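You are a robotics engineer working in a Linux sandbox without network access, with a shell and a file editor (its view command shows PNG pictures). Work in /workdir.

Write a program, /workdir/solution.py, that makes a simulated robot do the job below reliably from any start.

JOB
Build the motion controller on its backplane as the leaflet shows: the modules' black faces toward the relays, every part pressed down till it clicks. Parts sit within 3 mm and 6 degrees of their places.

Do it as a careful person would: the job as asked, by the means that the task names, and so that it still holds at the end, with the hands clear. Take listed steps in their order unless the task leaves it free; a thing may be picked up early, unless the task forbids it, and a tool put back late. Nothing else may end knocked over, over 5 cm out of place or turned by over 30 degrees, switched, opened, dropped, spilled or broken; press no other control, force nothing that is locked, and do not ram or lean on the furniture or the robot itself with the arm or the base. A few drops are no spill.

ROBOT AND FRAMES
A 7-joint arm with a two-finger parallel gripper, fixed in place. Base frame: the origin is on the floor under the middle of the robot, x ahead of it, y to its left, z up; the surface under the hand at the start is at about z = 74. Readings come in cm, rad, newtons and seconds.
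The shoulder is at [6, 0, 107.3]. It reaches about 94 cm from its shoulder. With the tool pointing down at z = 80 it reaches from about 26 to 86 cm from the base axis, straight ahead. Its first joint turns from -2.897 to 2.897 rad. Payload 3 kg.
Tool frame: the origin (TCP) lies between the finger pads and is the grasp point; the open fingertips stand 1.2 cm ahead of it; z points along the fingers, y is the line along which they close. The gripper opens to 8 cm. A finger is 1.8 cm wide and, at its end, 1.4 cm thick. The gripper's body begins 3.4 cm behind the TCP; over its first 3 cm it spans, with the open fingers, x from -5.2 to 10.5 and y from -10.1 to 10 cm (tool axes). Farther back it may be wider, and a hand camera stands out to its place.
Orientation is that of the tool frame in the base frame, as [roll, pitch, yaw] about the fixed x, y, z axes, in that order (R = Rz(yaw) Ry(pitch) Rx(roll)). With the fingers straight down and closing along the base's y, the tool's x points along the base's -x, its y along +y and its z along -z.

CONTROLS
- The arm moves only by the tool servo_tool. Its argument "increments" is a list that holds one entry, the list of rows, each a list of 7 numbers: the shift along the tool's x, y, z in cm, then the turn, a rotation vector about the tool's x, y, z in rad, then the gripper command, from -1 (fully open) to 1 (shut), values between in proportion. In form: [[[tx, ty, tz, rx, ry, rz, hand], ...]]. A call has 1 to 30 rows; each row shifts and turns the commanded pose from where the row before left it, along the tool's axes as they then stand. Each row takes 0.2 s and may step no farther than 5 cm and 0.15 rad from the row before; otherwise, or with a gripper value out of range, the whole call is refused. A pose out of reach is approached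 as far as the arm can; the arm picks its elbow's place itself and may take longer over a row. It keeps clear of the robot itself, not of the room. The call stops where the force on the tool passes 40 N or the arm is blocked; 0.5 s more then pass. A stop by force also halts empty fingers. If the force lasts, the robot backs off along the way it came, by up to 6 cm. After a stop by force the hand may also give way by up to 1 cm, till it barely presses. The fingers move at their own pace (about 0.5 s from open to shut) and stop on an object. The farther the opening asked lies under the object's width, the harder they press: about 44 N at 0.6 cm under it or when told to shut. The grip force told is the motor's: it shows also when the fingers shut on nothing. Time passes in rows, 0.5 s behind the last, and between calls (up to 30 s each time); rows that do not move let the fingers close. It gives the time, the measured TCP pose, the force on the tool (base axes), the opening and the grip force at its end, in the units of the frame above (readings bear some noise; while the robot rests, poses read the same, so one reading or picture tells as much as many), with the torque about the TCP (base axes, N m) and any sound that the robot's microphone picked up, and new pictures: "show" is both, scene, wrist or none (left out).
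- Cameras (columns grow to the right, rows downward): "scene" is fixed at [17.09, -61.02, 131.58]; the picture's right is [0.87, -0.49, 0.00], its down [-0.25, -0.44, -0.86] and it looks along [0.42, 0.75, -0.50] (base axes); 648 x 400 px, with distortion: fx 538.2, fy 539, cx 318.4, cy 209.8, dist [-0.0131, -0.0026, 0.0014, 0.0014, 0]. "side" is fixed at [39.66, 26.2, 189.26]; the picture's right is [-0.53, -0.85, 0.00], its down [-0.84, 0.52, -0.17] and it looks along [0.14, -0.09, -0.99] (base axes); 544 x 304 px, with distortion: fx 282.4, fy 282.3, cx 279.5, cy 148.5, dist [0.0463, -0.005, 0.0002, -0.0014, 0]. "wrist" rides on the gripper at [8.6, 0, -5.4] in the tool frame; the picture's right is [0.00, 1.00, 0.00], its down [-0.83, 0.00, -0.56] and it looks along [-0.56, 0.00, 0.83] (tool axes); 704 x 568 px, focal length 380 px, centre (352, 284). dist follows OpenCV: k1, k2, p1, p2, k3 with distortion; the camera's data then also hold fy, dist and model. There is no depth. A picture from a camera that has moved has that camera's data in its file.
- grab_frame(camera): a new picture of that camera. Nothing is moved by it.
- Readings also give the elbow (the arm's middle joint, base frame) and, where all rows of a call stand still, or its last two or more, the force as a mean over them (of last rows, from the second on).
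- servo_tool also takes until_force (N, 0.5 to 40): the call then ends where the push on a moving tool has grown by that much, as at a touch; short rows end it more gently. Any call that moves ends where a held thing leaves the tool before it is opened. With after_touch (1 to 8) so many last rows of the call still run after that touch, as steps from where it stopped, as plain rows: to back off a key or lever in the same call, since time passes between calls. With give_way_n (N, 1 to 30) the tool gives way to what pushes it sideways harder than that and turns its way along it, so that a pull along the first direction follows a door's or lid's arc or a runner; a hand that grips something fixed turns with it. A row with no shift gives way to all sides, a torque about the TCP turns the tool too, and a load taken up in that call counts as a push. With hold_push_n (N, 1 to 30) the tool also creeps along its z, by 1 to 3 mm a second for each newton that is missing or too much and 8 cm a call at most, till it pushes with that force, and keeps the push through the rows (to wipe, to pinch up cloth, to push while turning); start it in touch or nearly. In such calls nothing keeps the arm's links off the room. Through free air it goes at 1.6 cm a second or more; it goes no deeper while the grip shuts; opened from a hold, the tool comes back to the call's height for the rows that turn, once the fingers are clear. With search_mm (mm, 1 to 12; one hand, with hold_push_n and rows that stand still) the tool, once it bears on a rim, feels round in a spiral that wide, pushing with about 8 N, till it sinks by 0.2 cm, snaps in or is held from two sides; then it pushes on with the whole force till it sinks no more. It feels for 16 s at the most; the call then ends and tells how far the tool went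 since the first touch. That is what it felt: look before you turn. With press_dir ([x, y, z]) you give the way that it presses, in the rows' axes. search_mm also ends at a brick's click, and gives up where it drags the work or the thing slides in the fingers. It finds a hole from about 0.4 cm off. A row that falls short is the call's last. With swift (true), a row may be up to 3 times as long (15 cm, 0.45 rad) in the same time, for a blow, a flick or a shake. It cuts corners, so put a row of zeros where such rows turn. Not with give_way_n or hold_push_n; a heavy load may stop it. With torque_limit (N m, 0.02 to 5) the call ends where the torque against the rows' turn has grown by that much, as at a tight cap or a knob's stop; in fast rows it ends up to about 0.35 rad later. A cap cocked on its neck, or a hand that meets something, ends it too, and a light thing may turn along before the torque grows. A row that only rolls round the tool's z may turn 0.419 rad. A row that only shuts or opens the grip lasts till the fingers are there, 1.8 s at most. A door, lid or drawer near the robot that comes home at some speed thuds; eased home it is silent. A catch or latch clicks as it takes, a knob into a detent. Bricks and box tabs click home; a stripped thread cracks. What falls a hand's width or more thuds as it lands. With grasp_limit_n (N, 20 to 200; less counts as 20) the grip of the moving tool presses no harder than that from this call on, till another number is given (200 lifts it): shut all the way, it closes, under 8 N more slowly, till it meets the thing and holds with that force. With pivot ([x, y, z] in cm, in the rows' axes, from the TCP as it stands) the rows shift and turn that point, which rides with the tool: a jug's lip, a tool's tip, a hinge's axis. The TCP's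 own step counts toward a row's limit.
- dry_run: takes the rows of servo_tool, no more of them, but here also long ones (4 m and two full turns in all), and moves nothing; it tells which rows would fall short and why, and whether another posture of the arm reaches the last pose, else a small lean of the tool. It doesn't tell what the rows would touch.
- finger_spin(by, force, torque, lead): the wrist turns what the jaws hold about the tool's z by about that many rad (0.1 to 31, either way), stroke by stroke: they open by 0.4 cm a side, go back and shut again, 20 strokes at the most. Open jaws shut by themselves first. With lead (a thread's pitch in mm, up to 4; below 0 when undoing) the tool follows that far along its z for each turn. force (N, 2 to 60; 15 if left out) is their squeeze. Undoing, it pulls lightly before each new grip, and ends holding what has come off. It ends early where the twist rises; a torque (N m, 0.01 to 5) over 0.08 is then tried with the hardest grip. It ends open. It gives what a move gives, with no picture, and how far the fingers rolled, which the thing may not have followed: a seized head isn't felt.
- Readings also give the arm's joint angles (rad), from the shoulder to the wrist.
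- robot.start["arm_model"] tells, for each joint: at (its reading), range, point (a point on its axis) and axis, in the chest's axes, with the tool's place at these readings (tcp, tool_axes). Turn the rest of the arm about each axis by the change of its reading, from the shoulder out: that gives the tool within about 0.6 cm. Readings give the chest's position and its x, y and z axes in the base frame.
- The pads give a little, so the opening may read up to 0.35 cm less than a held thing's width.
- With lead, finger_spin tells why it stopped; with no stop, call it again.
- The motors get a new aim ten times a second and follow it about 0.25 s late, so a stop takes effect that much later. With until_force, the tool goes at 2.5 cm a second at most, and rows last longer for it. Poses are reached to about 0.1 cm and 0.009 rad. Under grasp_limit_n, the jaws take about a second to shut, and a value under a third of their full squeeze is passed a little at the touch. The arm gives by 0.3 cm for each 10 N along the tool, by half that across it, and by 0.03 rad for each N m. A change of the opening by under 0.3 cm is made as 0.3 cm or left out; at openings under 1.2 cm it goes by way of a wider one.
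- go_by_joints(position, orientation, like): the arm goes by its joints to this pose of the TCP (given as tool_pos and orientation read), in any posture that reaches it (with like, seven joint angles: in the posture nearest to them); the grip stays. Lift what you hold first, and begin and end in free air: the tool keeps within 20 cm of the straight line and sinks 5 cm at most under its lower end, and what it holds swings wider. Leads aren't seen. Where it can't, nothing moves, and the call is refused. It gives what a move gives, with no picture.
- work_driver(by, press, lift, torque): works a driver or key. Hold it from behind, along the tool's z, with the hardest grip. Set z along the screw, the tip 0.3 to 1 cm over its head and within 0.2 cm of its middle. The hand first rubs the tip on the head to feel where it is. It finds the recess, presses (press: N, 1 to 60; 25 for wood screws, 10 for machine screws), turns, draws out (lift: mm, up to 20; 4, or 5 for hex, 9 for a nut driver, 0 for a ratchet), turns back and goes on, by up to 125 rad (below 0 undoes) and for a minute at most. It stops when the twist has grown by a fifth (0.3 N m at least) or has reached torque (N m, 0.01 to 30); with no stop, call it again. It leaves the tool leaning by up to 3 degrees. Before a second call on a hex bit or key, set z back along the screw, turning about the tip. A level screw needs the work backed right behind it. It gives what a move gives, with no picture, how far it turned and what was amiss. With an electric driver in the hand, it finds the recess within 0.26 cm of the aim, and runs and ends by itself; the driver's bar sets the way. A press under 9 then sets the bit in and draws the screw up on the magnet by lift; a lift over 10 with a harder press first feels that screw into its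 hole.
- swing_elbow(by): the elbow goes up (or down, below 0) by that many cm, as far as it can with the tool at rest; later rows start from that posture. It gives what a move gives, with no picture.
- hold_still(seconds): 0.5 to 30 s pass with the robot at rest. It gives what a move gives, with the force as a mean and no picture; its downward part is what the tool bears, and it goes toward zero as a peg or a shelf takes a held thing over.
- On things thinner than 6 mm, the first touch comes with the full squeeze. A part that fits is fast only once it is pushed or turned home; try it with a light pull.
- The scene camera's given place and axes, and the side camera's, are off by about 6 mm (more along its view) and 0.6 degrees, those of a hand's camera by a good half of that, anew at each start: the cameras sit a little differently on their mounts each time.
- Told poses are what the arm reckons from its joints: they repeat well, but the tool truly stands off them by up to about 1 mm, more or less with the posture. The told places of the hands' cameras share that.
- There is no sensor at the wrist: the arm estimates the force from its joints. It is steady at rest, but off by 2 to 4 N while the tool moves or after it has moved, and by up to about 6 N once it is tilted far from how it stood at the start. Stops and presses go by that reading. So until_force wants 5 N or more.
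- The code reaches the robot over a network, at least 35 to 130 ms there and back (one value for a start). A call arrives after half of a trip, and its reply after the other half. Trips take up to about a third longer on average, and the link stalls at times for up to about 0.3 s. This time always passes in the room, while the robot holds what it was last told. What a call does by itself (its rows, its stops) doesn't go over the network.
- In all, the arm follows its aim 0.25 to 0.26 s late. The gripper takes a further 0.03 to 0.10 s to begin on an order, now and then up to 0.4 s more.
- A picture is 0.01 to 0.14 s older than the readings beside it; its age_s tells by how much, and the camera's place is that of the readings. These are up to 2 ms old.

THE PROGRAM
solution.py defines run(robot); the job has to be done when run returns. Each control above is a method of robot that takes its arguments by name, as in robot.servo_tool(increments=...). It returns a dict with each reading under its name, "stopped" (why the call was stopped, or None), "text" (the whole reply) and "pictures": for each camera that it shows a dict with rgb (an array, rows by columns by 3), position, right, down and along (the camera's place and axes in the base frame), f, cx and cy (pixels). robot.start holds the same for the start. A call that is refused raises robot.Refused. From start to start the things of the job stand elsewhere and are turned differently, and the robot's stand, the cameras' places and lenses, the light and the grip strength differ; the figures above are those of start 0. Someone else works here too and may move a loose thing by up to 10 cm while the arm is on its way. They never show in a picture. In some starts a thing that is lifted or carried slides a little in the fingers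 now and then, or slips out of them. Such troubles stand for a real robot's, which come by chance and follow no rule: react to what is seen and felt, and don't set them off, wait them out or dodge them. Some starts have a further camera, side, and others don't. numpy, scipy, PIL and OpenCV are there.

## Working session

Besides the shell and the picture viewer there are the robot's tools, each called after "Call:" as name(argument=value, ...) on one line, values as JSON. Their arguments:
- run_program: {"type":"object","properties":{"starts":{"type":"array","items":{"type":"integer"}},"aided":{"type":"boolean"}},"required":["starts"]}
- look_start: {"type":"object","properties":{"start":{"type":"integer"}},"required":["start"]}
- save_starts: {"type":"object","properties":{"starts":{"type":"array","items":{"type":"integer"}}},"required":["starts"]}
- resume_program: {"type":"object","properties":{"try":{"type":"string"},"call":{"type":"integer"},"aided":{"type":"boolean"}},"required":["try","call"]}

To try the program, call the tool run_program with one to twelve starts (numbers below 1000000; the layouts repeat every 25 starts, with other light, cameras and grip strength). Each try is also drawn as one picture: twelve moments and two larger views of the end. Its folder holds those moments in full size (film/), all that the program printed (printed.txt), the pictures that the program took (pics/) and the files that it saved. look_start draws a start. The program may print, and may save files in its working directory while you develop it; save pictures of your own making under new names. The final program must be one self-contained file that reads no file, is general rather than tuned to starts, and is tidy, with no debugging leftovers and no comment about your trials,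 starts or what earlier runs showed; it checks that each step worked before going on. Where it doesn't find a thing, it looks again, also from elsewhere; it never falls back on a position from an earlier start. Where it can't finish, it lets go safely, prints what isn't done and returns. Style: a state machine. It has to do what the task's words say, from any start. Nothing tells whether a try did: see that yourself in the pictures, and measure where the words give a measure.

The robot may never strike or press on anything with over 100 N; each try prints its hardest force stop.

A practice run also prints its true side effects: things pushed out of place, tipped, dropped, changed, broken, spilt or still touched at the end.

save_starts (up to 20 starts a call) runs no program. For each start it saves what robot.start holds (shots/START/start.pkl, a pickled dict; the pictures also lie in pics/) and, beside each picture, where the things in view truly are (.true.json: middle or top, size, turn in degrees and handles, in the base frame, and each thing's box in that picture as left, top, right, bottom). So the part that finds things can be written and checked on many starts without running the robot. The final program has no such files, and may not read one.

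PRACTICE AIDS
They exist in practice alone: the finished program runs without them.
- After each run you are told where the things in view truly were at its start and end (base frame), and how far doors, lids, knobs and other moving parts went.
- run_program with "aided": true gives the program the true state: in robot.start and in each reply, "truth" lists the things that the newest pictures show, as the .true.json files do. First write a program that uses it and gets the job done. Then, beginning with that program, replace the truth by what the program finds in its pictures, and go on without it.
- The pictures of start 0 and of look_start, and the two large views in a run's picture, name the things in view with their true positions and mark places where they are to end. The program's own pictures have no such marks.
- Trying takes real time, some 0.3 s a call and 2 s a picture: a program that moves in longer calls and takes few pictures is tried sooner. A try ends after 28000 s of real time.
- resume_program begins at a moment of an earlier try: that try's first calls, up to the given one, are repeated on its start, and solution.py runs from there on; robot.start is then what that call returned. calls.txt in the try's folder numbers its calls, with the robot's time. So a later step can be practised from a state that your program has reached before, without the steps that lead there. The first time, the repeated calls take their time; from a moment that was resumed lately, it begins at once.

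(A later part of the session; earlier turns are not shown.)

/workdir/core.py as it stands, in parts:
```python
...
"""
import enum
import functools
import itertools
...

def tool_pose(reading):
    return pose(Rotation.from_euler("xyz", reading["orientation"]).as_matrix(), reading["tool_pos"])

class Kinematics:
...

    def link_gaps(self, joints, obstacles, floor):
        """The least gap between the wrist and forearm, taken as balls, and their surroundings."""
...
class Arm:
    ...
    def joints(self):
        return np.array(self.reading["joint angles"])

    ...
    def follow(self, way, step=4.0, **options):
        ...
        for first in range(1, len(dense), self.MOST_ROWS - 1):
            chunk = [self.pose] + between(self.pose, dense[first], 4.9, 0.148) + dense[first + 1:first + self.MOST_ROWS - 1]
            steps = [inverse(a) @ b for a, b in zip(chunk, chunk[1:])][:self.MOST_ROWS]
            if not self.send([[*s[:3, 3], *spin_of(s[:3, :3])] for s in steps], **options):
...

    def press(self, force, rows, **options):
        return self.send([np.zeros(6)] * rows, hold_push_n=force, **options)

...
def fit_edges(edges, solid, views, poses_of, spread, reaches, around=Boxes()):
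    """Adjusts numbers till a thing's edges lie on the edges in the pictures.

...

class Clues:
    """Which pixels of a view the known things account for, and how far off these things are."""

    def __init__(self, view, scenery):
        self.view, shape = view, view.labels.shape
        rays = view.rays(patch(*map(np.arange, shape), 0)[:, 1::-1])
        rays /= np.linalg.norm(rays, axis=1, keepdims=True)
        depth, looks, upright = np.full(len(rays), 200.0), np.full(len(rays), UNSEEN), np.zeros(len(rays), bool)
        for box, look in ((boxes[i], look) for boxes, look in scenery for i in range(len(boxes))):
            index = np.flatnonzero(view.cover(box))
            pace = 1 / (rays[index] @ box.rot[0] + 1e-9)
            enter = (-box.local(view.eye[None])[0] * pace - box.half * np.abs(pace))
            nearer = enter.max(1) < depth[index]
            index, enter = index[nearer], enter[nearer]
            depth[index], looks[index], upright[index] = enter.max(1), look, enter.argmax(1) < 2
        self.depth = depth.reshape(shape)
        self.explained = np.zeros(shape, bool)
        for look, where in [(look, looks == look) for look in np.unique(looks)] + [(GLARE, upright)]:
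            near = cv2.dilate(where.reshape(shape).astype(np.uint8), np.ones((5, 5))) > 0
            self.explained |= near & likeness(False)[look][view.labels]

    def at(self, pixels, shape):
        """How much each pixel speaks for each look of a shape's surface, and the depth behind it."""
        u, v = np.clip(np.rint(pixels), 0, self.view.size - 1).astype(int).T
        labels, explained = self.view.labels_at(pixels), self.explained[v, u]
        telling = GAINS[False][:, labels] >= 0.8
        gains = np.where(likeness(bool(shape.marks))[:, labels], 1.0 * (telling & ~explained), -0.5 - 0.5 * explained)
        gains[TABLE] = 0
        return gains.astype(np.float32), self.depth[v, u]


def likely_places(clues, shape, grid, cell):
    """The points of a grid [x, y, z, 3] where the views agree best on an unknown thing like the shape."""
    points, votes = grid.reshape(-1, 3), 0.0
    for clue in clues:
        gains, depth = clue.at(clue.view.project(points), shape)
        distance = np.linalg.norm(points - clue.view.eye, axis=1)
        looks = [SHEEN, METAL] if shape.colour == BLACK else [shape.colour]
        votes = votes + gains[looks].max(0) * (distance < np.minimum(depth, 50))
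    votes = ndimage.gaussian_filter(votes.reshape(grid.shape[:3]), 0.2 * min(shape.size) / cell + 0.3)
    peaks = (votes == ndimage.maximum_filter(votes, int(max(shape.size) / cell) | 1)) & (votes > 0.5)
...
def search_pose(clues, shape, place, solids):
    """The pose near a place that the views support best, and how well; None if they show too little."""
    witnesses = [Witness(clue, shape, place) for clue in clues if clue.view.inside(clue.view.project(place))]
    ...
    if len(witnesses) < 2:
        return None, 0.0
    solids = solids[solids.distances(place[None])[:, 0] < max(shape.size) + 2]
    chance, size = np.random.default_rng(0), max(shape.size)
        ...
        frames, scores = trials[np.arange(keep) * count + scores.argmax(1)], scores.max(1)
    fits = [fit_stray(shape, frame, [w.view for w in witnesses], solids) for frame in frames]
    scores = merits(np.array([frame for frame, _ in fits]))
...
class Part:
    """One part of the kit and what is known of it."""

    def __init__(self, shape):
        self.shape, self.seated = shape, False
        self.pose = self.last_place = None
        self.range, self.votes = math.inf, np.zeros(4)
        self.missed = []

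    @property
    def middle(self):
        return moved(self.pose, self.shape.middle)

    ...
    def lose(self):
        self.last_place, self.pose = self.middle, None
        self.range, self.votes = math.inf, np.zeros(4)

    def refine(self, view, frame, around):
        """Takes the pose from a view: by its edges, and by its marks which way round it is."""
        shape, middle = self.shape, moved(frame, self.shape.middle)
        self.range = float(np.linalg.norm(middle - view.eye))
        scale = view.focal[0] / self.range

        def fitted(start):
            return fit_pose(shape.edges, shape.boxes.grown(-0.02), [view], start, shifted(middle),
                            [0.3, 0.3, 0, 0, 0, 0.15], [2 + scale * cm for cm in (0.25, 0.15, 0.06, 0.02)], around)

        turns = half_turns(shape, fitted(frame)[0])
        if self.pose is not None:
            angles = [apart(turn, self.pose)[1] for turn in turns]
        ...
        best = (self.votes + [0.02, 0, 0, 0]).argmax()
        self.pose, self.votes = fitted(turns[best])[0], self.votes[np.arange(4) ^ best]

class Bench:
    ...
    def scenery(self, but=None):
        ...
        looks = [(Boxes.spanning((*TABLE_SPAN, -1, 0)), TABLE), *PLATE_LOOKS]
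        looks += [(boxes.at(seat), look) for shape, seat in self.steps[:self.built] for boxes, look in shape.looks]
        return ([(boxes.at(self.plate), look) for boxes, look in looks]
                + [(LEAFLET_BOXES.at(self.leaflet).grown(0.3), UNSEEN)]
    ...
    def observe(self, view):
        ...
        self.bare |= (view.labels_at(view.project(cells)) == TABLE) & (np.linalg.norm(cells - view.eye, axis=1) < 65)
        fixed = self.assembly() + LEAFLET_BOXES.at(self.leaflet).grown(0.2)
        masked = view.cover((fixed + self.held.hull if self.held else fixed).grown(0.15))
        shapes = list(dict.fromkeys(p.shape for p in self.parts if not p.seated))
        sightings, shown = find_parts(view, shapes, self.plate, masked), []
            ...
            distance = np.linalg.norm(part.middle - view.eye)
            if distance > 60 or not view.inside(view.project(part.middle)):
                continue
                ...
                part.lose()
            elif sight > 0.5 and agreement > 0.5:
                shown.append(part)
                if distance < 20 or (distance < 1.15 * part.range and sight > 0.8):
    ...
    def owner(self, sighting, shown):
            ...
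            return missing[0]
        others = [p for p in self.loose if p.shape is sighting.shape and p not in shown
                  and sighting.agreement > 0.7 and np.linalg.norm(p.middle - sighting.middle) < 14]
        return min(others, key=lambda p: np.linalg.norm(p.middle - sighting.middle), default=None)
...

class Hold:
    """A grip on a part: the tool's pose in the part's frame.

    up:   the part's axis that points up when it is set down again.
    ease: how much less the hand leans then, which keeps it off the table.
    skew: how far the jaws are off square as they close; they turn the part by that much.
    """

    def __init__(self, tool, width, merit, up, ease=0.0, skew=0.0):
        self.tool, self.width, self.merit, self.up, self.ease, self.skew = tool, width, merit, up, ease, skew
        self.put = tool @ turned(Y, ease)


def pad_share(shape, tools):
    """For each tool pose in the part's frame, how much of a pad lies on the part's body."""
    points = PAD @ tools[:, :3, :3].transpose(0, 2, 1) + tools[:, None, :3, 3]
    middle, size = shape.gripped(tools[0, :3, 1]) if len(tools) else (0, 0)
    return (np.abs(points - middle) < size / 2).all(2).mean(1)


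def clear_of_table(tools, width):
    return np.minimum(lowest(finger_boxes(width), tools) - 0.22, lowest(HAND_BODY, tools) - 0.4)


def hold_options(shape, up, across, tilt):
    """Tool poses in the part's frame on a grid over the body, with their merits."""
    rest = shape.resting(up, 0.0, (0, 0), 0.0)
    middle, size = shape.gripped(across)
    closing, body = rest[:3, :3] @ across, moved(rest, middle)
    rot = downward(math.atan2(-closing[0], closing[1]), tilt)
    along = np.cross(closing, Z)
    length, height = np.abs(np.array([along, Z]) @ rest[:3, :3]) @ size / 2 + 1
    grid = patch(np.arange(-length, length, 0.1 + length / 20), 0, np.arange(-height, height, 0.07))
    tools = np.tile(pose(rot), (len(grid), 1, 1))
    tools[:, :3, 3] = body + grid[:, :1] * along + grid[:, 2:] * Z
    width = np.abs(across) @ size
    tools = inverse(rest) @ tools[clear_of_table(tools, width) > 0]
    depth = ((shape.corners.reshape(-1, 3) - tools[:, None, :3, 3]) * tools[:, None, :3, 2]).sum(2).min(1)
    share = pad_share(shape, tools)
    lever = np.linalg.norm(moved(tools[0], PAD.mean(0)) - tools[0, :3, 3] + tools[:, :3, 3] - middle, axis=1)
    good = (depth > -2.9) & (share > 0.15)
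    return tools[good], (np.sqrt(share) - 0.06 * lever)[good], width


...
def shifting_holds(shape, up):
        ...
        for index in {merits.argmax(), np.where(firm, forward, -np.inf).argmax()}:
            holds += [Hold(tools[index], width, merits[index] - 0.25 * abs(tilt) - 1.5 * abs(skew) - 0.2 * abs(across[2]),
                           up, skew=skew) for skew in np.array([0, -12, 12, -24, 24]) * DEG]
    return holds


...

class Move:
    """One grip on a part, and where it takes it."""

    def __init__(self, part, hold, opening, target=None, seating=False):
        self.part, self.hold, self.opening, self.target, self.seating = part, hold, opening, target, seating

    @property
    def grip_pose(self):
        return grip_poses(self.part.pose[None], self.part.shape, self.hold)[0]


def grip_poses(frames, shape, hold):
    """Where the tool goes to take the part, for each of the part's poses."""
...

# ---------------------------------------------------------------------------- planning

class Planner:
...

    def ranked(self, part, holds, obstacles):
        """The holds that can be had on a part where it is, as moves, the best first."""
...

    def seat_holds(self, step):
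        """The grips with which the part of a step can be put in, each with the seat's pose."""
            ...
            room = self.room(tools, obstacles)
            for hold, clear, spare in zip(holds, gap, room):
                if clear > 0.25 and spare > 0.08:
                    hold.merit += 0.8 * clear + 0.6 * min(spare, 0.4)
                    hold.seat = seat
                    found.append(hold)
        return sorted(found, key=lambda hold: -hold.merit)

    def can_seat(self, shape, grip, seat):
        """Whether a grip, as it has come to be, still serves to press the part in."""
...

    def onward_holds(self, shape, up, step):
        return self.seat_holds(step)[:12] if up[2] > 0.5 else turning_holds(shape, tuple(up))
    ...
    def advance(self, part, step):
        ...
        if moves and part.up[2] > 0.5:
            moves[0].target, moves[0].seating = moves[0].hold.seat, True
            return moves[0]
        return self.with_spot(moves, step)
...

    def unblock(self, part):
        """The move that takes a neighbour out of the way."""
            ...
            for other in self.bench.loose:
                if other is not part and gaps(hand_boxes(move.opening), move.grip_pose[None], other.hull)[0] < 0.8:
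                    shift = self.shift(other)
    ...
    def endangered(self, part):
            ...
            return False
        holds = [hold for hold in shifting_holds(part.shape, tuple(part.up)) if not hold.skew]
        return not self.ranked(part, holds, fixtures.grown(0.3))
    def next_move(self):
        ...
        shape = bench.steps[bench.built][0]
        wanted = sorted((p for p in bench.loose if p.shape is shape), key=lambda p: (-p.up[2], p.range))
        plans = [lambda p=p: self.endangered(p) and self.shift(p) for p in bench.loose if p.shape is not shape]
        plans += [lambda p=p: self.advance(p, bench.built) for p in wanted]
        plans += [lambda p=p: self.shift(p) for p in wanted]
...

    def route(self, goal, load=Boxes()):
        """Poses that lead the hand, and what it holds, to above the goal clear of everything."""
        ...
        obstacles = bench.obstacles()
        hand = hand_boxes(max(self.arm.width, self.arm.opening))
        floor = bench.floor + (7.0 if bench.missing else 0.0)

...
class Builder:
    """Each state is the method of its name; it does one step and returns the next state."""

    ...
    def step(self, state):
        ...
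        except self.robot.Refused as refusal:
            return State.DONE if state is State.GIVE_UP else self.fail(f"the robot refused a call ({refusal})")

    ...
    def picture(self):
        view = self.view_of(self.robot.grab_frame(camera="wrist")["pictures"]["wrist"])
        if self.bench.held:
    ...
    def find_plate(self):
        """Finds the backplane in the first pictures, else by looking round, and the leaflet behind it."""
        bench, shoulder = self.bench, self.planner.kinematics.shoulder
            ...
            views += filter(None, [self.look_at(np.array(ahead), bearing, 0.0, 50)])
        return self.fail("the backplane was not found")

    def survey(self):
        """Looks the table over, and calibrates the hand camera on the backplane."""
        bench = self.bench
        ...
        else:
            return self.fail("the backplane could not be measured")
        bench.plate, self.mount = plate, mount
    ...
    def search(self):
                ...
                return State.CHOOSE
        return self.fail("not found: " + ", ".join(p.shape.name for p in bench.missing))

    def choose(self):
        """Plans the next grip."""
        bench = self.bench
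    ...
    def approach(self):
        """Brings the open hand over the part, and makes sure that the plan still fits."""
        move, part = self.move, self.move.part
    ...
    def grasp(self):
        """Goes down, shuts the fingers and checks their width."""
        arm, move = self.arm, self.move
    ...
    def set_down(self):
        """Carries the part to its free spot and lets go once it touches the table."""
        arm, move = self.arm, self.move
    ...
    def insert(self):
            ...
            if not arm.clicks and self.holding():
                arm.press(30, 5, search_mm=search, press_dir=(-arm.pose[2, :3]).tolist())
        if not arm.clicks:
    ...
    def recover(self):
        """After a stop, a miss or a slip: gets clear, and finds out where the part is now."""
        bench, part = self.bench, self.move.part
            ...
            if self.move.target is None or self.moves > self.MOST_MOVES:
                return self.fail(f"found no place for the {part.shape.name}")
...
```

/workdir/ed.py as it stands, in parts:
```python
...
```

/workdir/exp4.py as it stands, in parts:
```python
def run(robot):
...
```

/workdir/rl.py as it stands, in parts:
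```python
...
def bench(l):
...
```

```bash
cd /workdir && cat > /tmp/e2.py <<'EOF'
import sys; sys.path.insert(0,'/workdir')
from ed import *
# ---- arm
sub(B,'''    def link_gaps(self''','''    def elbow_drift(self, joints, tool):
        """How far the elbow is from its highest place."""
        elbows = self.forward(np.array([joints, self.solve(tool[None])[0][0]]))[1][:, 3]
        return np.linalg.norm(elbows[0] - elbows[1])

    def link_gaps(self''')
sub(B,'''            chunk = [self.pose] + between(self.pose, dense[first], 4.9, 0.148) + dense[first + 1:first + self.MOST_ROWS - 1]
''','''            chunk = [self.pose, *between(self.pose, dense[first], 4.9, 0.148),
                     *dense[first + 1:first + self.MOST_ROWS - 1]]
''')
sub(B,'''    def press(self, force, rows, **options):
        return self.send([np.zeros(6)] * rows, hold_push_n=force, **options)''','''    def press_down(self, force, **options):
        self.send([np.zeros(6)] * 5, hold_push_n=force, press_dir=(-self.pose[2, :3]).tolist(), **options)

    def change_posture(self, control, **arguments):
        """Calls a control that the robot may refuse; then the arm stays as it is."""
        with contextlib.suppress(self.robot.Refused):
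            self.note(control(**arguments))''')
sub(A,"import enum\n","import contextlib\nimport enum\n")
# ---- vision
cut(C,"class Clues:","    def at(self, pixels, shape)",'''class Clues:
    """Which pixels of a view the known things account for, and how far off these things are.

    Colours tell it, and better still an earlier view from the same place, if there is one.
    """

    def __init__(self, view, scenery, earlier=()):
        self.view, shape = view, view.labels.shape
        rays = view.rays(patch(*map(np.arange, shape), 0)[:, 1::-1])
        rays /= np.linalg.norm(rays, axis=1, keepdims=True)
        depth, looks, upright = np.full(len(rays), 200.0), np.full(len(rays), UNSEEN), np.zeros(len(rays), bool)
        for box, look in ((boxes[i], look) for boxes, look in scenery for i in range(len(boxes))):
            index = np.flatnonzero(view.cover(box))
            pace = 1 / (rays[index] @ box.rot[0] + 1e-9)
            enter = -box.local(view.eye[None])[0] * pace - box.half * np.abs(pace)
            nearer = enter.max(1) < depth[index]
            index, enter = index[nearer], enter[nearer]
            depth[index], looks[index], upright[index] = enter.max(1), look, enter.argmax(1) < 2
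        self.depth, self.looks = depth.reshape(shape).astype(np.float32), looks.reshape(shape)
        self.explained, self.unchanged = np.zeros(shape, bool), np.zeros(shape, bool)
        for look, where in [(look, looks == look) for look in np.unique(looks)] + [(GLARE, upright)]:
            near = cv2.dilate(where.reshape(shape).astype(np.uint8), np.ones((5, 5))) > 0
            self.explained |= near & likeness(False)[look][view.labels]
        for before in earlier:
            distance, angle = apart(before.view.frame, view.frame)
            if distance < 1.5 and angle < 0.06:
                self.compare(before, (view.eye + rays * depth[:, None]).reshape(*shape, 3))

    def compare(self, before, points):
        pixels = before.view.project(points).astype(np.float32)
        depth, tones = (cv2.remap(image, pixels, None, cv2.INTER_LINEAR) for image in (before.depth, before.view.tones))
        same = ((np.abs(depth - np.linalg.norm(points - before.view.eye, axis=2)) < 0.5)
                & (before.view.labels_at(pixels) != UNSEEN) & (self.view.labels != UNSEEN))
        same = cv2.erode(cv2.morphologyEx(same.astype(np.uint8), cv2.MORPH_CLOSE, np.ones((3, 3))), np.ones((5, 5))) > 0
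        if same.any():
            now = self.view.tones * (np.median(tones[same], 0) / np.median(self.view.tones[same], 0))
            change = np.maximum(now - cv2.dilate(tones, np.ones((3, 3))), cv2.erode(tones, np.ones((3, 3))) - now).max(2)
            self.unchanged = same & (change < 0.012)
            self.explained = (self.explained & ~(same & (change > 0.035))) | self.unchanged

''')
sub(C,'''        gains = np.where(likeness(bool(shape.marks))[:, labels], 1.0 * (telling & ~explained), -0.5 - 0.5 * explained)
''','''        gains = np.where(likeness(bool(shape.marks))[:, labels],
                         1.0 * (telling & ~explained) - 0.2 * (self.unchanged[v, u] & (labels != UNSEEN)),
                         -0.5 - 0.5 * explained)
''')
sub(C,'''    """The pose near a place that the views support best, and how well; None if they show too little."""''','''    """The pose near a place that the views support best, that support, and the share of edges found."""''')
sub(C,"        return None, 0.0\n","        return None, 0.0, 0.0\n")
cut(C,"    fits = [fit_stray(",None,'''    views = [witness.view for witness in witnesses]
    fits = [fit_freely(shape, frame, views, solids) for frame in frames]
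    scores = merits(np.array([frame for frame, _ in fits]))
    best = np.argmax(scores + [share for _, share in fits])
    turns = half_turns(shape, fits[best][0])
    marks = [sum(mark_contrast(view, shape, turn, solids.grown(-0.1)) for view in views) for turn in turns]
    return turns[np.argmax(marks) if shape.keyed else 0], scores[best], fits[best][1]


def fit_freely(shape, frame, views, solids):
    return fit_pose(shape.edges, shape.boxes.grown(-0.02), views, frame, shifted(moved(frame, shape.middle)),
                    [0.15] * 3 + [0.1] * 3, [5, 4, 3, 2], solids.grown(-0.1))


def colour_share(views, shape, frame, solids):
    """Of the pixels in which a part's body should show, the share that has its colour; 1 if there are none."""
    middle, half = shape.body_middle, shape.body_size / 2
    inner = np.linspace(-0.8, 0.8, 5)
    points = moved(frame, middle + half * patch(inner, inner, np.linspace(0.2, 0.9, 4)))
    labels = np.concatenate([view.labels_at(view.project(points[~solids.grown(-0.05).hide(points, view.eye)]))
                             for view in views])
    labels = labels[labels != UNSEEN]
    return likeness(True)[SHEEN if shape.colour == BLACK else shape.colour][labels].mean() if len(labels) else 1.0
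''')
# ---- plan
sub(D,'''    """One part of the kit and what is known of it."""

    def __init__(self, shape):
        self.shape, self.seated = shape, False
''','''    """One part of the kit and what is known of it.

    stray:  it rests in some odd way, or close against something, and its pose was found in full.
    range:  from how far it was last measured.
    votes:  how much speaks for each of its half turns.
    missed: the tool poses from which it could not be taken.
    """

    def __init__(self, shape):
        self.shape, self.seated, self.stray = shape, False, False
''')
sub(D,'''        self.last_place, self.pose = self.middle, None
''','''        self.last_place, self.pose, self.stray = self.middle, None, False
''')
sub(D,'''        fixed = self.assembly() + LEAFLET_BOXES.at(self.leaflet).grown(0.2)
        masked = view.cover((fixed + self.held.hull if self.held else fixed).grown(0.15))
''','''        fixed = self.assembly() + LEAFLET_BOXES.at(self.leaflet).grown(0.2)
        masked = view.cover(sum((p.hull for p in self.loose if p.stray), fixed).grown(0.15))
''')
sub(D,"            if distance > 60 or not view.inside(","            if part.stray or distance > 60 or not view.inside(")
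sub(D,'''            elif sight > 0.5 and agreement > 0.5:
''','''            elif sight > 0.5 and (agreement > 0.5 or (distance < 25 and part.outlined(view, frame))):
''')
sub(D,'''    def refine(self, view, frame, around):
        """Takes the pose from a view: by its edges, and by its marks which way round it is."""
        shape, middle = self.shape, moved(frame, self.shape.middle)
        self.range = float(np.linalg.norm(middle - view.eye))
        scale = view.focal[0] / self.range

        def fitted(start):
            return fit_pose(shape.edges, shape.boxes.grown(-0.02), [view], start, shifted(middle),
                            [0.3, 0.3, 0, 0, 0, 0.15], [2 + scale * cm for cm in (0.25, 0.15, 0.06, 0.02)], around)

        turns = half_turns(shape, fitted(frame)[0])
''','''    def fitted(self, view, frame, around=Boxes()):
        """The pose slid over the table onto the edges in a view, and the share of them that was found."""
        middle = moved(frame, self.shape.middle)
        scale = view.focal[0] / np.linalg.norm(middle - view.eye)
        return fit_pose(self.shape.edges, self.shape.boxes.grown(-0.02), [view], frame, shifted(middle),
                        [0.3, 0.3, 0, 0, 0, 0.15], [2 + scale * cm for cm in (0.25, 0.15, 0.06, 0.02)], around)

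    def refine(self, view, frame, around):
        """Takes the pose from a view: by its edges, and by its marks which way round it is."""
        shape, middle = self.shape, moved(frame, self.shape.middle)
        self.range = float(np.linalg.norm(middle - view.eye))
        turns = half_turns(shape, self.fitted(view, frame, around)[0])
''')
sub(D,"self.pose, self.votes = fitted(turns[best])[0], self.votes","self.pose, self.votes = self.fitted(view, turns[best], around)[0], self.votes")
sub(D,"(distance < 25 and part.outlined(view, frame))","(distance < 25 and part.fitted(view, frame)[1] > 0.7)")
sub(D,"        others = [p for p in self.loose if p.shape is sighting.shape and p not in shown\n","        others = [p for p in self.loose if p.shape is sighting.shape and p not in shown and not p.stray\n")
sub(D,'''        looks += [(boxes.at(seat), look) for shape, seat in self.steps[:self.built] for boxes, look in shape.looks]
''','''        looks += [(boxes.at(seat), WHITE if look == GREY else look)
                  for shape, seat in self.steps[:self.built] for boxes, look in shape.looks]
''')
cut(D,"class Hold:","def pad_share",'''class Hold:
    """A grip on a part: the tool's pose in the part's frame.

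    up:   the part's axis that points up when it is set down again.
    ease: how much less the hand leans then, which keeps it off the table.
    skew: the turn by which the jaws are off square as they close; they set the part square.
    seat: the part's pose on the backplane, if the grip is for putting it in.
    """

    def __init__(self, tool, width, merit, up, ease=0.0, skew=np.zeros(3), seat=None):
        self.tool, self.width, self.merit, self.up = tool, width, merit, up
        self.ease, self.skew, self.seat = ease, skew, seat
        self.put = tool @ turned(Y, ease)

    def on(self, part):
        """Where the tool goes to take the part."""
        return skewed(part, self.skew) @ self.tool


def skewed(part, skew):
    return part.pose @ pose(spin(skew), part.shape.body_middle) @ shifted(-part.shape.body_middle)


def raised(frames, by):
    return shifted(Z * by) @ frames


def backed_off(tools, by):
    """Tool poses drawn back upward in the plane of the pads."""
    away = Z - tools[..., 2:3, 1] * tools[..., :3, 1]
    tools = tools.copy()
    tools[..., :3, 3] += by * away / np.linalg.norm(away, axis=-1, keepdims=True)
    return tools


''')
sub(D,'''    depth = ((shape.corners.reshape(-1, 3) - tools[:, None, :3, 3]) * tools[:, None, :3, 2]).sum(2).min(1)
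    share = pad_share(shape, tools)
    lever = np.linalg.norm(moved(tools[0], PAD.mean(0)) - tools[0, :3, 3] + tools[:, :3, 3] - middle, axis=1)
    good = (depth > -2.9) & (share > 0.15)
    return tools[good], (np.sqrt(share) - 0.06 * lever)[good], width
''','''    return *firm_holds(shape, tools), width
''')
sub(D,'''def pad_share(shape, tools):
    """For each tool pose in the part's frame, how much of a pad lies on the part's body."""
    points = PAD @ tools[:, :3, :3].transpose(0, 2, 1) + tools[:, None, :3, 3]
    middle, size = shape.gripped(tools[0, :3, 1]) if len(tools) else (0, 0)
    return (np.abs(points - middle) < size / 2).all(2).mean(1)
''','''def pad_share(shape, tools):
    """For each tool pose in the part's frame, how much of a pad lies on the part's body."""
    points = PAD @ tools[:, :3, :3].transpose(0, 2, 1) + tools[:, None, :3, 3]
    middle, size = shape.gripped(tools[0, :3, 1])
    return (np.abs(points - middle) < size / 2).all(2).mean(1)


def firm_holds(shape, tools):
    """Of tool poses in the part's frame, those that grip it well, with their merits."""
    depth = ((shape.corners.reshape(-1, 3) - tools[:, None, :3, 3]) * tools[:, None, :3, 2]).sum(2).min(1)
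    share = pad_share(shape, tools)
    lever = np.linalg.norm(tools[:, :3, :3] @ PAD.mean(0) + tools[:, :3, 3] - shape.gripped(tools[0, :3, 1])[0], axis=1)
    good = (depth > -2.9) & (share > 0.15)
    return tools[good], (np.sqrt(share) - 0.06 * lever)[good]
''')
sub(D,'''            holds += [Hold(tools[index], width, merits[index] - 0.25 * abs(tilt) - 1.5 * abs(skew) - 0.2 * abs(across[2]),
                           up, skew=skew) for skew in np.array([0, -12, 12, -24, 24]) * DEG]
    return holds
''','''            merit = merits[index] - 0.25 * abs(tilt) - 0.2 * abs(across[2])
            holds += [Hold(tools[index], width, merit - 1.5 * abs(skew), up, skew=skew * up)
                      for skew in np.array([0, -12, 12, -24, 24]) * DEG]
    return holds


def stray_holds(part, solids):
    """Grips that reach a part between the things round it, however it has come to rest."""
    shape, sky, holds = part.shape, part.pose[2, :3], []
    solids = solids[solids.distances(part.middle[None])[:, 0] < 18]
    spread = np.linspace(-1, 1, 7)
    for across, tilt in itertools.product([*np.eye(3), *-np.eye(3)], np.arange(-45, 46, 15) * DEG):
        slope, level = math.asin(np.clip(across @ sky, -1, 1)), np.cross(sky, across)
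        middle, size = shape.gripped(across)
        width = np.abs(across) @ size
        if abs(slope) > 55 * DEG:
            continue
        level /= np.linalg.norm(level)
        ahead = spin(across * tilt) @ np.cross(level, across)
        grid = patch(*[0 if closing else spread for closing in across])
        tools = np.tile(pose(np.column_stack([np.cross(across, ahead), across, ahead])), (len(grid), 1, 1))
        tools[:, :3, 3] = middle + grid * (size / 2 + 0.15) - PAD[:, 2].mean() * ahead
        tools, merits = firm_holds(shape, tools)
        up = max([*np.eye(3), *-np.eye(3)], key=lambda axis: -axis @ ahead)
        merits += np.minimum(clear_of_table(shape.resting(up, 0.0, (0, 0), 0.0) @ tools, width) + 0.3, 0)
        levelling = {round(float(np.clip(share * slope, -0.5, 0.5)), 1) for share in (0, 0.5, 1)}
        for roll, yaw in itertools.product(levelling, np.array([0, -15, 15]) * DEG):
            skew = roll * level + yaw * sky
            needed = np.abs(spin(skew) @ across) @ shape.size
            if len(tools) and needed < FULLY_OPEN - 0.7:
                frames, hand = skewed(part, skew) @ tools, hand_boxes(needed + 1.0)
                gap = np.min([gaps(hand, backed_off(frames, by), solids, 0.5) for by in (0, 1.5, 3, HOVER)], 0)
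                score = np.where(gap > 0.1, merits + 0.6 * gap - 1.2 * np.linalg.norm(skew) - 0.2 * abs(tilt), -9)
                if score.max() > -1:
                    holds.append(Hold(tools[score.argmax()], width, score.max(), up, skew=skew))
    return holds
''')
cut(D,"class Move:","# ---------------------------------------------------------------------------- planning",'''class Move:
    """One grip on a part, and the pose to which it takes it."""

    def __init__(self, part, hold, opening):
        self.part, self.hold, self.opening, self.target = part, hold, opening, hold.seat

    @property
    def grip_pose(self):
        return self.hold.on(self.part)


''')
cut(D,"    def ranked(self","    def seat_holds",'''    def ranked(self, part, holds, obstacles, least=0.3):
        """The holds that can be had on a part where it is, as moves, the best first."""
        tools = np.array([hold.on(part) for hold in holds]).reshape(-1, 4, 4)
        room, moves = self.room(tools, obstacles) if holds else [], []
        for hold, tool, spare in zip(holds, tools, room):
            misses = sum(distance < 2 and angle < 0.3 for distance, angle in (apart(tool, m) for m in part.missed))
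            if spare < 0.08 or misses > 1:
                continue
            needed = np.abs(tool[:3, 1] @ part.pose[:3, :3]) @ part.shape.size
            for play in (2.4, 1.6, 1.0):
                opening = min(needed + play, FULLY_OPEN)
                gap = gaps(hand_boxes(opening), tool[None], obstacles, 1.5)[0]
                if opening > needed + 0.7 and gap > (0.8 if play > 1 else least):
                    merit = hold.merit + 0.15 * gap + 0.05 * play + 0.6 * min(spare, 0.4) - 0.4 * misses
                    moves.append((merit, Move(part, hold, opening)))
                    break
        return [move for _, move in sorted(moves, key=lambda item: -item[0])]

''')
sub(D,'''            for hold, clear, spare in zip(holds, gap, room):
                if clear > 0.25 and spare > 0.08:
                    hold.merit += 0.8 * clear + 0.6 * min(spare, 0.4)
                    hold.seat = seat
                    found.append(hold)
''','''            found += [Hold(hold.tool, hold.width, hold.merit + 0.8 * clear + 0.6 * min(spare, 0.4), Z, seat=seat)
                      for hold, clear, spare in zip(holds, gap, room) if clear > 0.25 and spare > 0.08]
''')
cut(D,"    def can_seat(","    def onward_holds","")
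sub(D,'''            moves[0].target, moves[0].seating = moves[0].hold.seat, True
''','')
sub(D,'''    def unblock(self, part):''','''    def retrieve(self, part):
        """The move that presses a stray part home if it stands in its seat, or else puts it on the table."""
        bench, step = self.bench, self.step_of(part)
        if part.shape is bench.steps[bench.built][0]:
            holds = [hold for hold in self.seat_holds(bench.built) if in_place(part.pose, hold.seat)]
            if holds:
                part.pose = raised(holds[0].seat, max(part.pose[2, 3] - holds[0].seat[2, 3], 0))
                return next(iter(self.ranked(part, holds, bench.obstacles(part), 0.1)), None)
        solids = bench.solids(part).grown(0.08)
        return self.with_spot(self.ranked(part, stray_holds(part, solids), solids, 0.1), step, step)

    def unblock(self, part):''')
sub(D,'''class Move:''','''def in_place(frame, seat):
    distance, angle = apart(frame, seat)
    return distance < 0.45 and angle < 7 * DEG


class Move:''')
sub(D,"if not hold.skew]","if not hold.skew.any()]")
sub(D,'''        wanted = sorted((p for p in bench.loose if p.shape is shape), key=lambda p: (-p.up[2], p.range))
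        plans = [lambda p=p: self.endangered(p) and self.shift(p) for p in bench.loose if p.shape is not shape]
''','''        resting = [p for p in bench.loose if not p.stray]
        wanted = sorted((p for p in resting if p.shape is shape), key=lambda p: (-p.up[2], p.range))
        plans = [lambda p=p: self.retrieve(p) for p in bench.loose if p.stray]
        plans += [lambda p=p: self.endangered(p) and self.shift(p) for p in resting if p.shape is not shape]
''')
sub(D,"                if other is not part and gaps(","                if other is not part and not other.stray and gaps(")
sub(D,'''    def route(self, goal, load=Boxes()):''','''    def route(self, goal, opening, load):''')
sub(D,'''        hand = hand_boxes(max(self.arm.width, self.arm.opening))
''','''        opening = max(self.arm.width, opening)
        hand = hand_boxes(opening) + Boxes.spanning(block(1.8, opening, 0, FINGER_TIP))
''')
EOF
python3 /tmp/e2.py && cat > src/e_machine.py <<'EOF'


# ---------------------------------------------------------------------------- the state machine

TABLE_HEIGHT = 74.0
PARTS_PER_PICTURE = 3
# Views of the backplane from all sides: the point looked at, the heading on the plate, the tilt, the distance.
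STATIONS = [((0, 0, 3), 90, 0, 28), ((-3, 1, 4), 15, -5, 27), ((0, 2, 4), -90, 22, 26), ((3, 1, 4), 165, -5, 27)]
TABLE_PLACES = [(0, 14), (-22, 16), (-45, 18), (-42, -8), (-20, -20), (-18, 0), (18, 0), (20, -20), (42, -8),
                (45, 18), (22, 16)]


class State(enum.Enum):
    FIND_PLATE = enum.auto()
    SURVEY = enum.auto()
    INSPECT = enum.auto()
    CHOOSE = enum.auto()
    APPROACH = enum.auto()
    GRASP = enum.auto()
    SET_DOWN = enum.auto()
    ALIGN = enum.auto()
    PRESS = enum.auto()
    VERIFY = enum.auto()
    RECOVER = enum.auto()
    SEARCH_NEAR = enum.auto()
    SEARCH_PLATE = enum.auto()
    SEARCH_TABLE = enum.auto()
    GIVE_UP = enum.auto()
    DONE = enum.auto()


class Builder:
    """Each state is the method of its name; it does one step and returns the next state."""

    MOST_MOVES, MOST_SEARCHES = 24, 3

    def __init__(self, robot):
        self.robot, self.arm = robot, Arm(robot)
        self.bench, self.kinematics = Bench(TABLE_HEIGHT), Kinematics(robot.start)
        self.planner = Planner(self.arm, self.kinematics, self.bench)
        self.mount = inverse(self.arm.pose) @ told_camera(robot.start["pictures"]["wrist"])
        self.tint = None
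        self.views, self.references = [], []
        self.move, self.felt_again = None, False
        self.moves = self.searches = 0
        self.trouble = ""

    def run(self):
        state = State.FIND_PLATE
        while state is not State.DONE:
            state = self.step(state)

    def step(self, state):
        try:
            return getattr(self, state.name.lower())()
        except self.robot.Refused as refusal:
            return State.DONE if state is State.GIVE_UP else self.fail(f"the robot refused a call ({refusal})")

    def fail(self, trouble):
        self.trouble = trouble
        return State.GIVE_UP

    # ------------------------------------------------------------------ moving

    def holding(self):
        return abs(self.arm.width - self.move.hold.width) < 0.35

    def carry(self, goal):
        """Takes the held part round everything to the goal, or to as little above it as is clear."""
        way = self.planner.route(goal, 0.0, self.move.part.shape.hull.at(inverse(self.move.hold.tool)))
        return way is not None and self.arm.follow(way, 3.2) and self.holding()

    def travel(self, goal, opening=FULLY_OPEN):
        """Takes the empty hand round everything to the goal, feeling its way down for the last part."""
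        arm = self.arm
        if abs(arm.joints[2]) > 1.5 or abs(arm.joints[4]) > 2.2:
            self.unwind()
        way = self.planner.route(goal, opening, Boxes())
        if way is None or (apart(arm.pose, way[0])[0] > 0.3 and not arm.follow(way[:1], 3.2)):
            return False
        arm.want_opening(opening)
        arrived = arm.follow(way, 3.2)
        if self.kinematics.elbow_drift(arm.joints, arm.pose) > 8:
            arm.change_posture(self.robot.swing_elbow, by=40)
        return arrived and (apart(arm.pose, goal)[0] < 0.5 or arm.creep(goal, 9))

    def unwind(self):
        """Turns a flipped wrist or shoulder back, higher than the leaflet stands."""
        start, height = self.robot.start, self.bench.floor + 35
        self.rise(max(height - self.arm.pose[2, 3], 0.0))
        self.arm.change_posture(self.robot.go_by_joints, position=[*start["tool_pos"][:2], float(height)],
                                orientation=start["orientation"], like=start["joint angles"])

    def rise(self, by):
        return self.arm.follow([raised(self.arm.pose, by)], 1.5)

    def let_go(self, where, play):
        part, self.bench.held = self.bench.held, None
        part.pose, part.range, part.stray, part.missed = where, math.inf, False, []
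        self.arm.open_to(min(self.move.hold.width + play, FULLY_OPEN))

    # ------------------------------------------------------------------ looking

    def view_of(self, picture):
        tool = self.arm.pose
        return View(picture, tool @ self.mount, self.tint, tool, finger_boxes(self.arm.width).grown(0.25).at(tool))

    def picture(self):
        return self.view_of(self.robot.grab_frame(camera="wrist")["pictures"]["wrist"])

    def bearing(self, point):
        way = point - self.kinematics.shoulder
        return math.atan2(way[1], way[0])

    def look_at(self, target, turn, tilt, distance):
        """A list of one view of the target, from about the wished side; empty if none can be had."""
        for tool in self.planner.viewpoints(target, self.mount, self.bearing(target) + turn, tilt, distance)[:3]:
            if self.travel(tool):
                return [self.picture()]
        return []

    def scan(self, target, turn, tilt, distance):
        """Looks at a place and brings the parts on the table up to date."""
        views = self.look_at(target, turn, tilt, distance)
        for view in views:
            self.bench.observe(view)
        return views

    def scan_plate(self):
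        views, plate = [], self.bench.plate
        for point, heading, tilt, distance in STATIONS:
            target = moved(plate, point)
            turn = math.atan2(plate[1, 0], plate[0, 0]) + heading * DEG - self.bearing(target)
            views += self.scan(target, turn, tilt * DEG, distance)
        return views

    def clues(self, views, part):
        scenery = self.bench.scenery(part)
        return [Clues(view, scenery, self.references) for view in views]

    def locate(self, part, place, clues, least):
        """Looks at a place from three sides; if the part is there, in whatever pose, it is noted as stray."""
        views = [view for turn in (-1.6, 0.4, 2.4)
                 for view in self.look_at(place, turn + 0.7 * self.searches, 0.0, 14 + max(part.shape.size))]
        frame, support, share = search_pose(clues + self.clues(views, part), part.shape, place, self.bench.solids(part))
        found = support > least and share > 0.55
        if found:
            part.pose, part.stray = frame, True
        return found

    def find_strays(self, least):
        """Looks closer wherever the views of this search show something that may be a missing part."""
        for part in self.bench.missing:
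            clues = self.clues(self.views, part)
            for votes, place in likely_places(clues, part.shape, self.bench.grid(0.6), 0.6)[:2]:
                if votes > 5 * least and self.locate(part, place, clues, least):
                    break

    def doubts(self, step, views, solids):
        """Whether the views show that the part of a step is not in its seat."""
        shape, seat = self.bench.steps[step][0], self.bench.seat(step)
        solids = solids[~(shape.hull.at(seat).grown(0.05).distances(solids.middle)[0] == 0)]
        frame, share = fit_freely(shape, seat, views, solids)
        off = np.linalg.norm(moved(frame, shape.middle) - moved(seat, shape.middle))
        return colour_share(views, shape, seat, solids) < 0.6 or (share > 0.6 and off > 0.35)

    # ------------------------------------------------------------------ states: getting to know the bench

    def find_plate(self):
        """Finds the backplane in the first pictures, else by looking round, and the leaflet behind it."""
        bench, shoulder = self.bench, self.kinematics.shoulder
        views = [self.view_of(picture) if name == "wrist" else View(picture, told_camera(picture))
                 for name, picture in self.robot.start["pictures"].items()]
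        for bearing in np.array([0, 45, -45, 90, -90, 135, -135]) * DEG:
            guess = plate_guesses(views, bench.floor, shoulder + 15 * X, 80, 1.0)[0][1]
            for view in self.look_at(moved(guess, 4 * Y), 0.0, 0.0, 45):
                views.append(view)
                _, guess = max((plate_guesses([view], floor, guess[:3, 3], 9, 0.4)[0]
                                for floor in bench.floor + np.arange(-4, 5, 2)), key=lambda g: g[0])
                plate, share = fit_plate(view, guess)
                if share > 0.75:
                    bench.plate, self.views, self.tint = plate, [view], view.tint
                    bench.leaflet = find_leaflet(views, plate)[0]
                    return State.SURVEY
            views += self.look_at(np.array([*(shoulder + 55 * spin(Z * bearing) @ X)[:2], bench.floor]), 0.0, 0.0, 50)
        return self.fail("the backplane was not found")

    def survey(self):
        """Looks the table over, and calibrates the hand camera on the backplane."""
        bench = self.bench
        shots = [(x, y, 0, 0, 37) for x, y in ((-32, 12), (-30, -14), (0, -17), (30, -14), (32, 12))]
        shots += [(6, 0, -90, 0, 21), (0, 0, -170, 45, 21), (0, 0, 0, -10, 21), (-6, 0, 90, 0, 21), (0, 4, 0, 50, 22)]
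        for x, y, turn, tilt, distance in shots:
            self.views += self.look_at(moved(bench.plate, [x, y, 0]), turn * DEG, tilt * DEG, distance)
        for offset in 0.6 * np.array([0 * X, X, -X, Y, -Y]):
            plate, mount, share = calibrate(self.views, shifted(self.views[0].tool[:3, :3] @ offset) @ bench.plate,
                                            shifted(offset) @ self.mount)
            if share > 0.85:
                break
        else:
            return self.fail("the backplane could not be measured")
        bench.plate, self.mount = plate, mount
        for view in self.views:
            view.frame = view.tool @ self.mount
        bench.leaflet = find_leaflet(self.views, bench.plate)[0]
        for view in self.views:
            bench.observe(view)
        return State.INSPECT

    def inspect(self):
        """Before and after each picture of the leaflet: looks the backplane over, and keeps the views."""
        bench, views = self.bench, self.scan_plate()
        if bench.built == len(bench.steps):
            amiss = [shape.name for step, (shape, _) in enumerate(bench.steps) if self.doubts(step, views, bench.solids())]
            print("Not seen in its seat: " + ", ".join(amiss) if amiss else "All parts are in their seats.")
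            return State.DONE
        self.references = [] if bench.missing else [Clues(view, bench.scenery()) for view in views]
        return State.CHOOSE

    # ------------------------------------------------------------------ states: moving a part

    def choose(self):
        """Plans the next grip."""
        bench = self.bench
        if bench.missing:
            return State.SEARCH_NEAR
        shape = bench.steps[bench.built][0]
        self.moves, self.searches = self.moves + 1, 0
        if self.moves > self.MOST_MOVES:
            return self.fail(f"the {shape.name} did not go in")
        self.move = self.planner.next_move()
        if self.move is None:
            self.moves += 3
            for part in [p for p in bench.loose if p.shape is shape or p.stray]:
                if not self.locate(part, part.middle, [], 0.1):
                    part.lose()
            return State.CHOOSE
        return State.APPROACH

    def approach(self):
        """Brings the open hand over the part, and makes sure that the plan still fits."""
        move, part = self.move, self.move.part
        if not self.travel(backed_off(move.grip_pose, HOVER), move.opening):
            part.missed.append(move.grip_pose)
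            return State.RECOVER
        if part.stray:
            return State.GRASP
        before = part.pose
        if part not in self.bench.observe(self.picture()):
            if part.pose is not None:
                part.lose()
            return State.CHOOSE
        distance, angle = apart(before, part.pose)
        if distance > 1.5 or angle > 0.3 or not self.planner.ranked(part, [move.hold], self.bench.obstacles(part)):
            return State.CHOOSE
        return State.GRASP

    def grasp(self):
        """Goes down, shuts the fingers and checks their width."""
        arm, move = self.arm, self.move
        goal = move.grip_pose
        arm.follow([backed_off(goal, HOVER)], 0.7)
        if arm.creep(goal, 9) or apart(arm.pose, goal)[0] < 0.3:
            arm.settle_at(goal)
            arm.shut()
            if self.holding():
                self.bench.held, arm.clicks = move.part, 0
                if move.hold.seat is None:
                    return State.SET_DOWN
                return State.PRESS if in_place(move.part.pose, move.target) else State.ALIGN
            arm.open_to(move.opening)
        move.part.missed.append(goal)
        return State.RECOVER

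    def set_down(self):
        """Carries the part to its free spot and lets go once it touches the table."""
        arm, move = self.arm, self.move
        goal = move.target @ move.hold.put
        if not self.carry(goal):
            return State.RECOVER
        spare = lowest(hand_boxes(arm.width), goal) - self.bench.floor
        for force in (5, 8):
            if arm.creep(raised(goal, -np.clip(spare, 0.2, 1.0)), force, 0.3) or arm.pose[2, 3] < goal[2, 3] + 0.3:
                break
        if not self.holding():
            return State.RECOVER
        self.let_go(move.target, 2.4)
        return State.CHOOSE

    def align(self):
        """Carries the part to just above its seat."""
        goal = self.move.target @ self.move.hold.tool
        if not self.carry(goal):
            return State.RECOVER
        above = raised(goal, self.move.part.shape.plug + 0.6)
        if self.arm.creep(above, 7):
            self.arm.settle_at(above)
        return State.PRESS if self.holding() else State.RECOVER

    def press(self):
        """Feels the part into its seat and presses till it clicks; without a click it has to stand a light pull."""
        arm, goal = self.arm, self.move.target @ self.move.hold.tool
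        arm.creep(raised(goal, -0.1), 7, 0.2)
        for feel in ({"search_mm": 3}, {}, {"search_mm": 5}, {}):
            if not arm.clicks and self.holding() and (feel or arm.pose[2, 3] < goal[2, 3] + 0.35):
                arm.press_down(30, **feel)
        if not arm.clicks and not (self.holding() and self.withstands_pull()):
            return State.RECOVER
        self.let_go(self.move.target, RELEASE_PLAY)
        return State.VERIFY

    def withstands_pull(self):
        start = self.arm.pose
        self.arm.follow([raised(start, 0.05)])
        self.arm.creep(raised(start, 1.0), 7, 0.1)
        fast = self.holding() and self.arm.pose[2, 3] < start[2, 3] + 0.6
        if fast:
            self.arm.press_down(25)
        return fast

    def verify(self):
        """Looks whether the part sits in its seat; in doubt it is taken and pressed once more."""
        bench, part = self.bench, self.move.part
        self.rise(HOVER)
        view, solids = self.picture(), bench.solids(part)
        if part.shape.keyed:
            turns = [part.pose, part.pose @ turned(Z, math.pi)]
            right, wrong = (mark_contrast(view, part.shape, turn, solids.grown(-0.1)) for turn in turns)
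            if wrong > right + 0.1:
                part.pose, part.stray = turns[1], True
                return State.CHOOSE
        if not self.felt_again and self.doubts(bench.built, [view], solids):
            part.stray = self.felt_again = True
            return State.CHOOSE
        part.seated, self.felt_again, self.moves = True, False, 0
        bench.built += 1
        bench.observe(view)
        return State.INSPECT if bench.built % PARTS_PER_PICTURE == 0 or not bench.loose + bench.missing else State.CHOOSE

    def recover(self):
        """After a stop, a miss or a slip: gets clear, and finds out where the part is now."""
        bench, move, part = self.bench, self.move, self.move.part
        if bench.held and not self.holding():
            self.let_go(self.arm.pose @ inverse(move.hold.tool), 2.4)
            part.lose()
        self.arm.follow([backed_off(self.arm.pose, 3.0)], 1.5)
        if bench.held:
            part.pose = self.arm.pose @ inverse(move.hold.tool)
            self.moves += 1
            self.move = Move(part, Hold(move.hold.tool, move.hold.width, 0.0, move.hold.up, move.hold.ease), move.opening)
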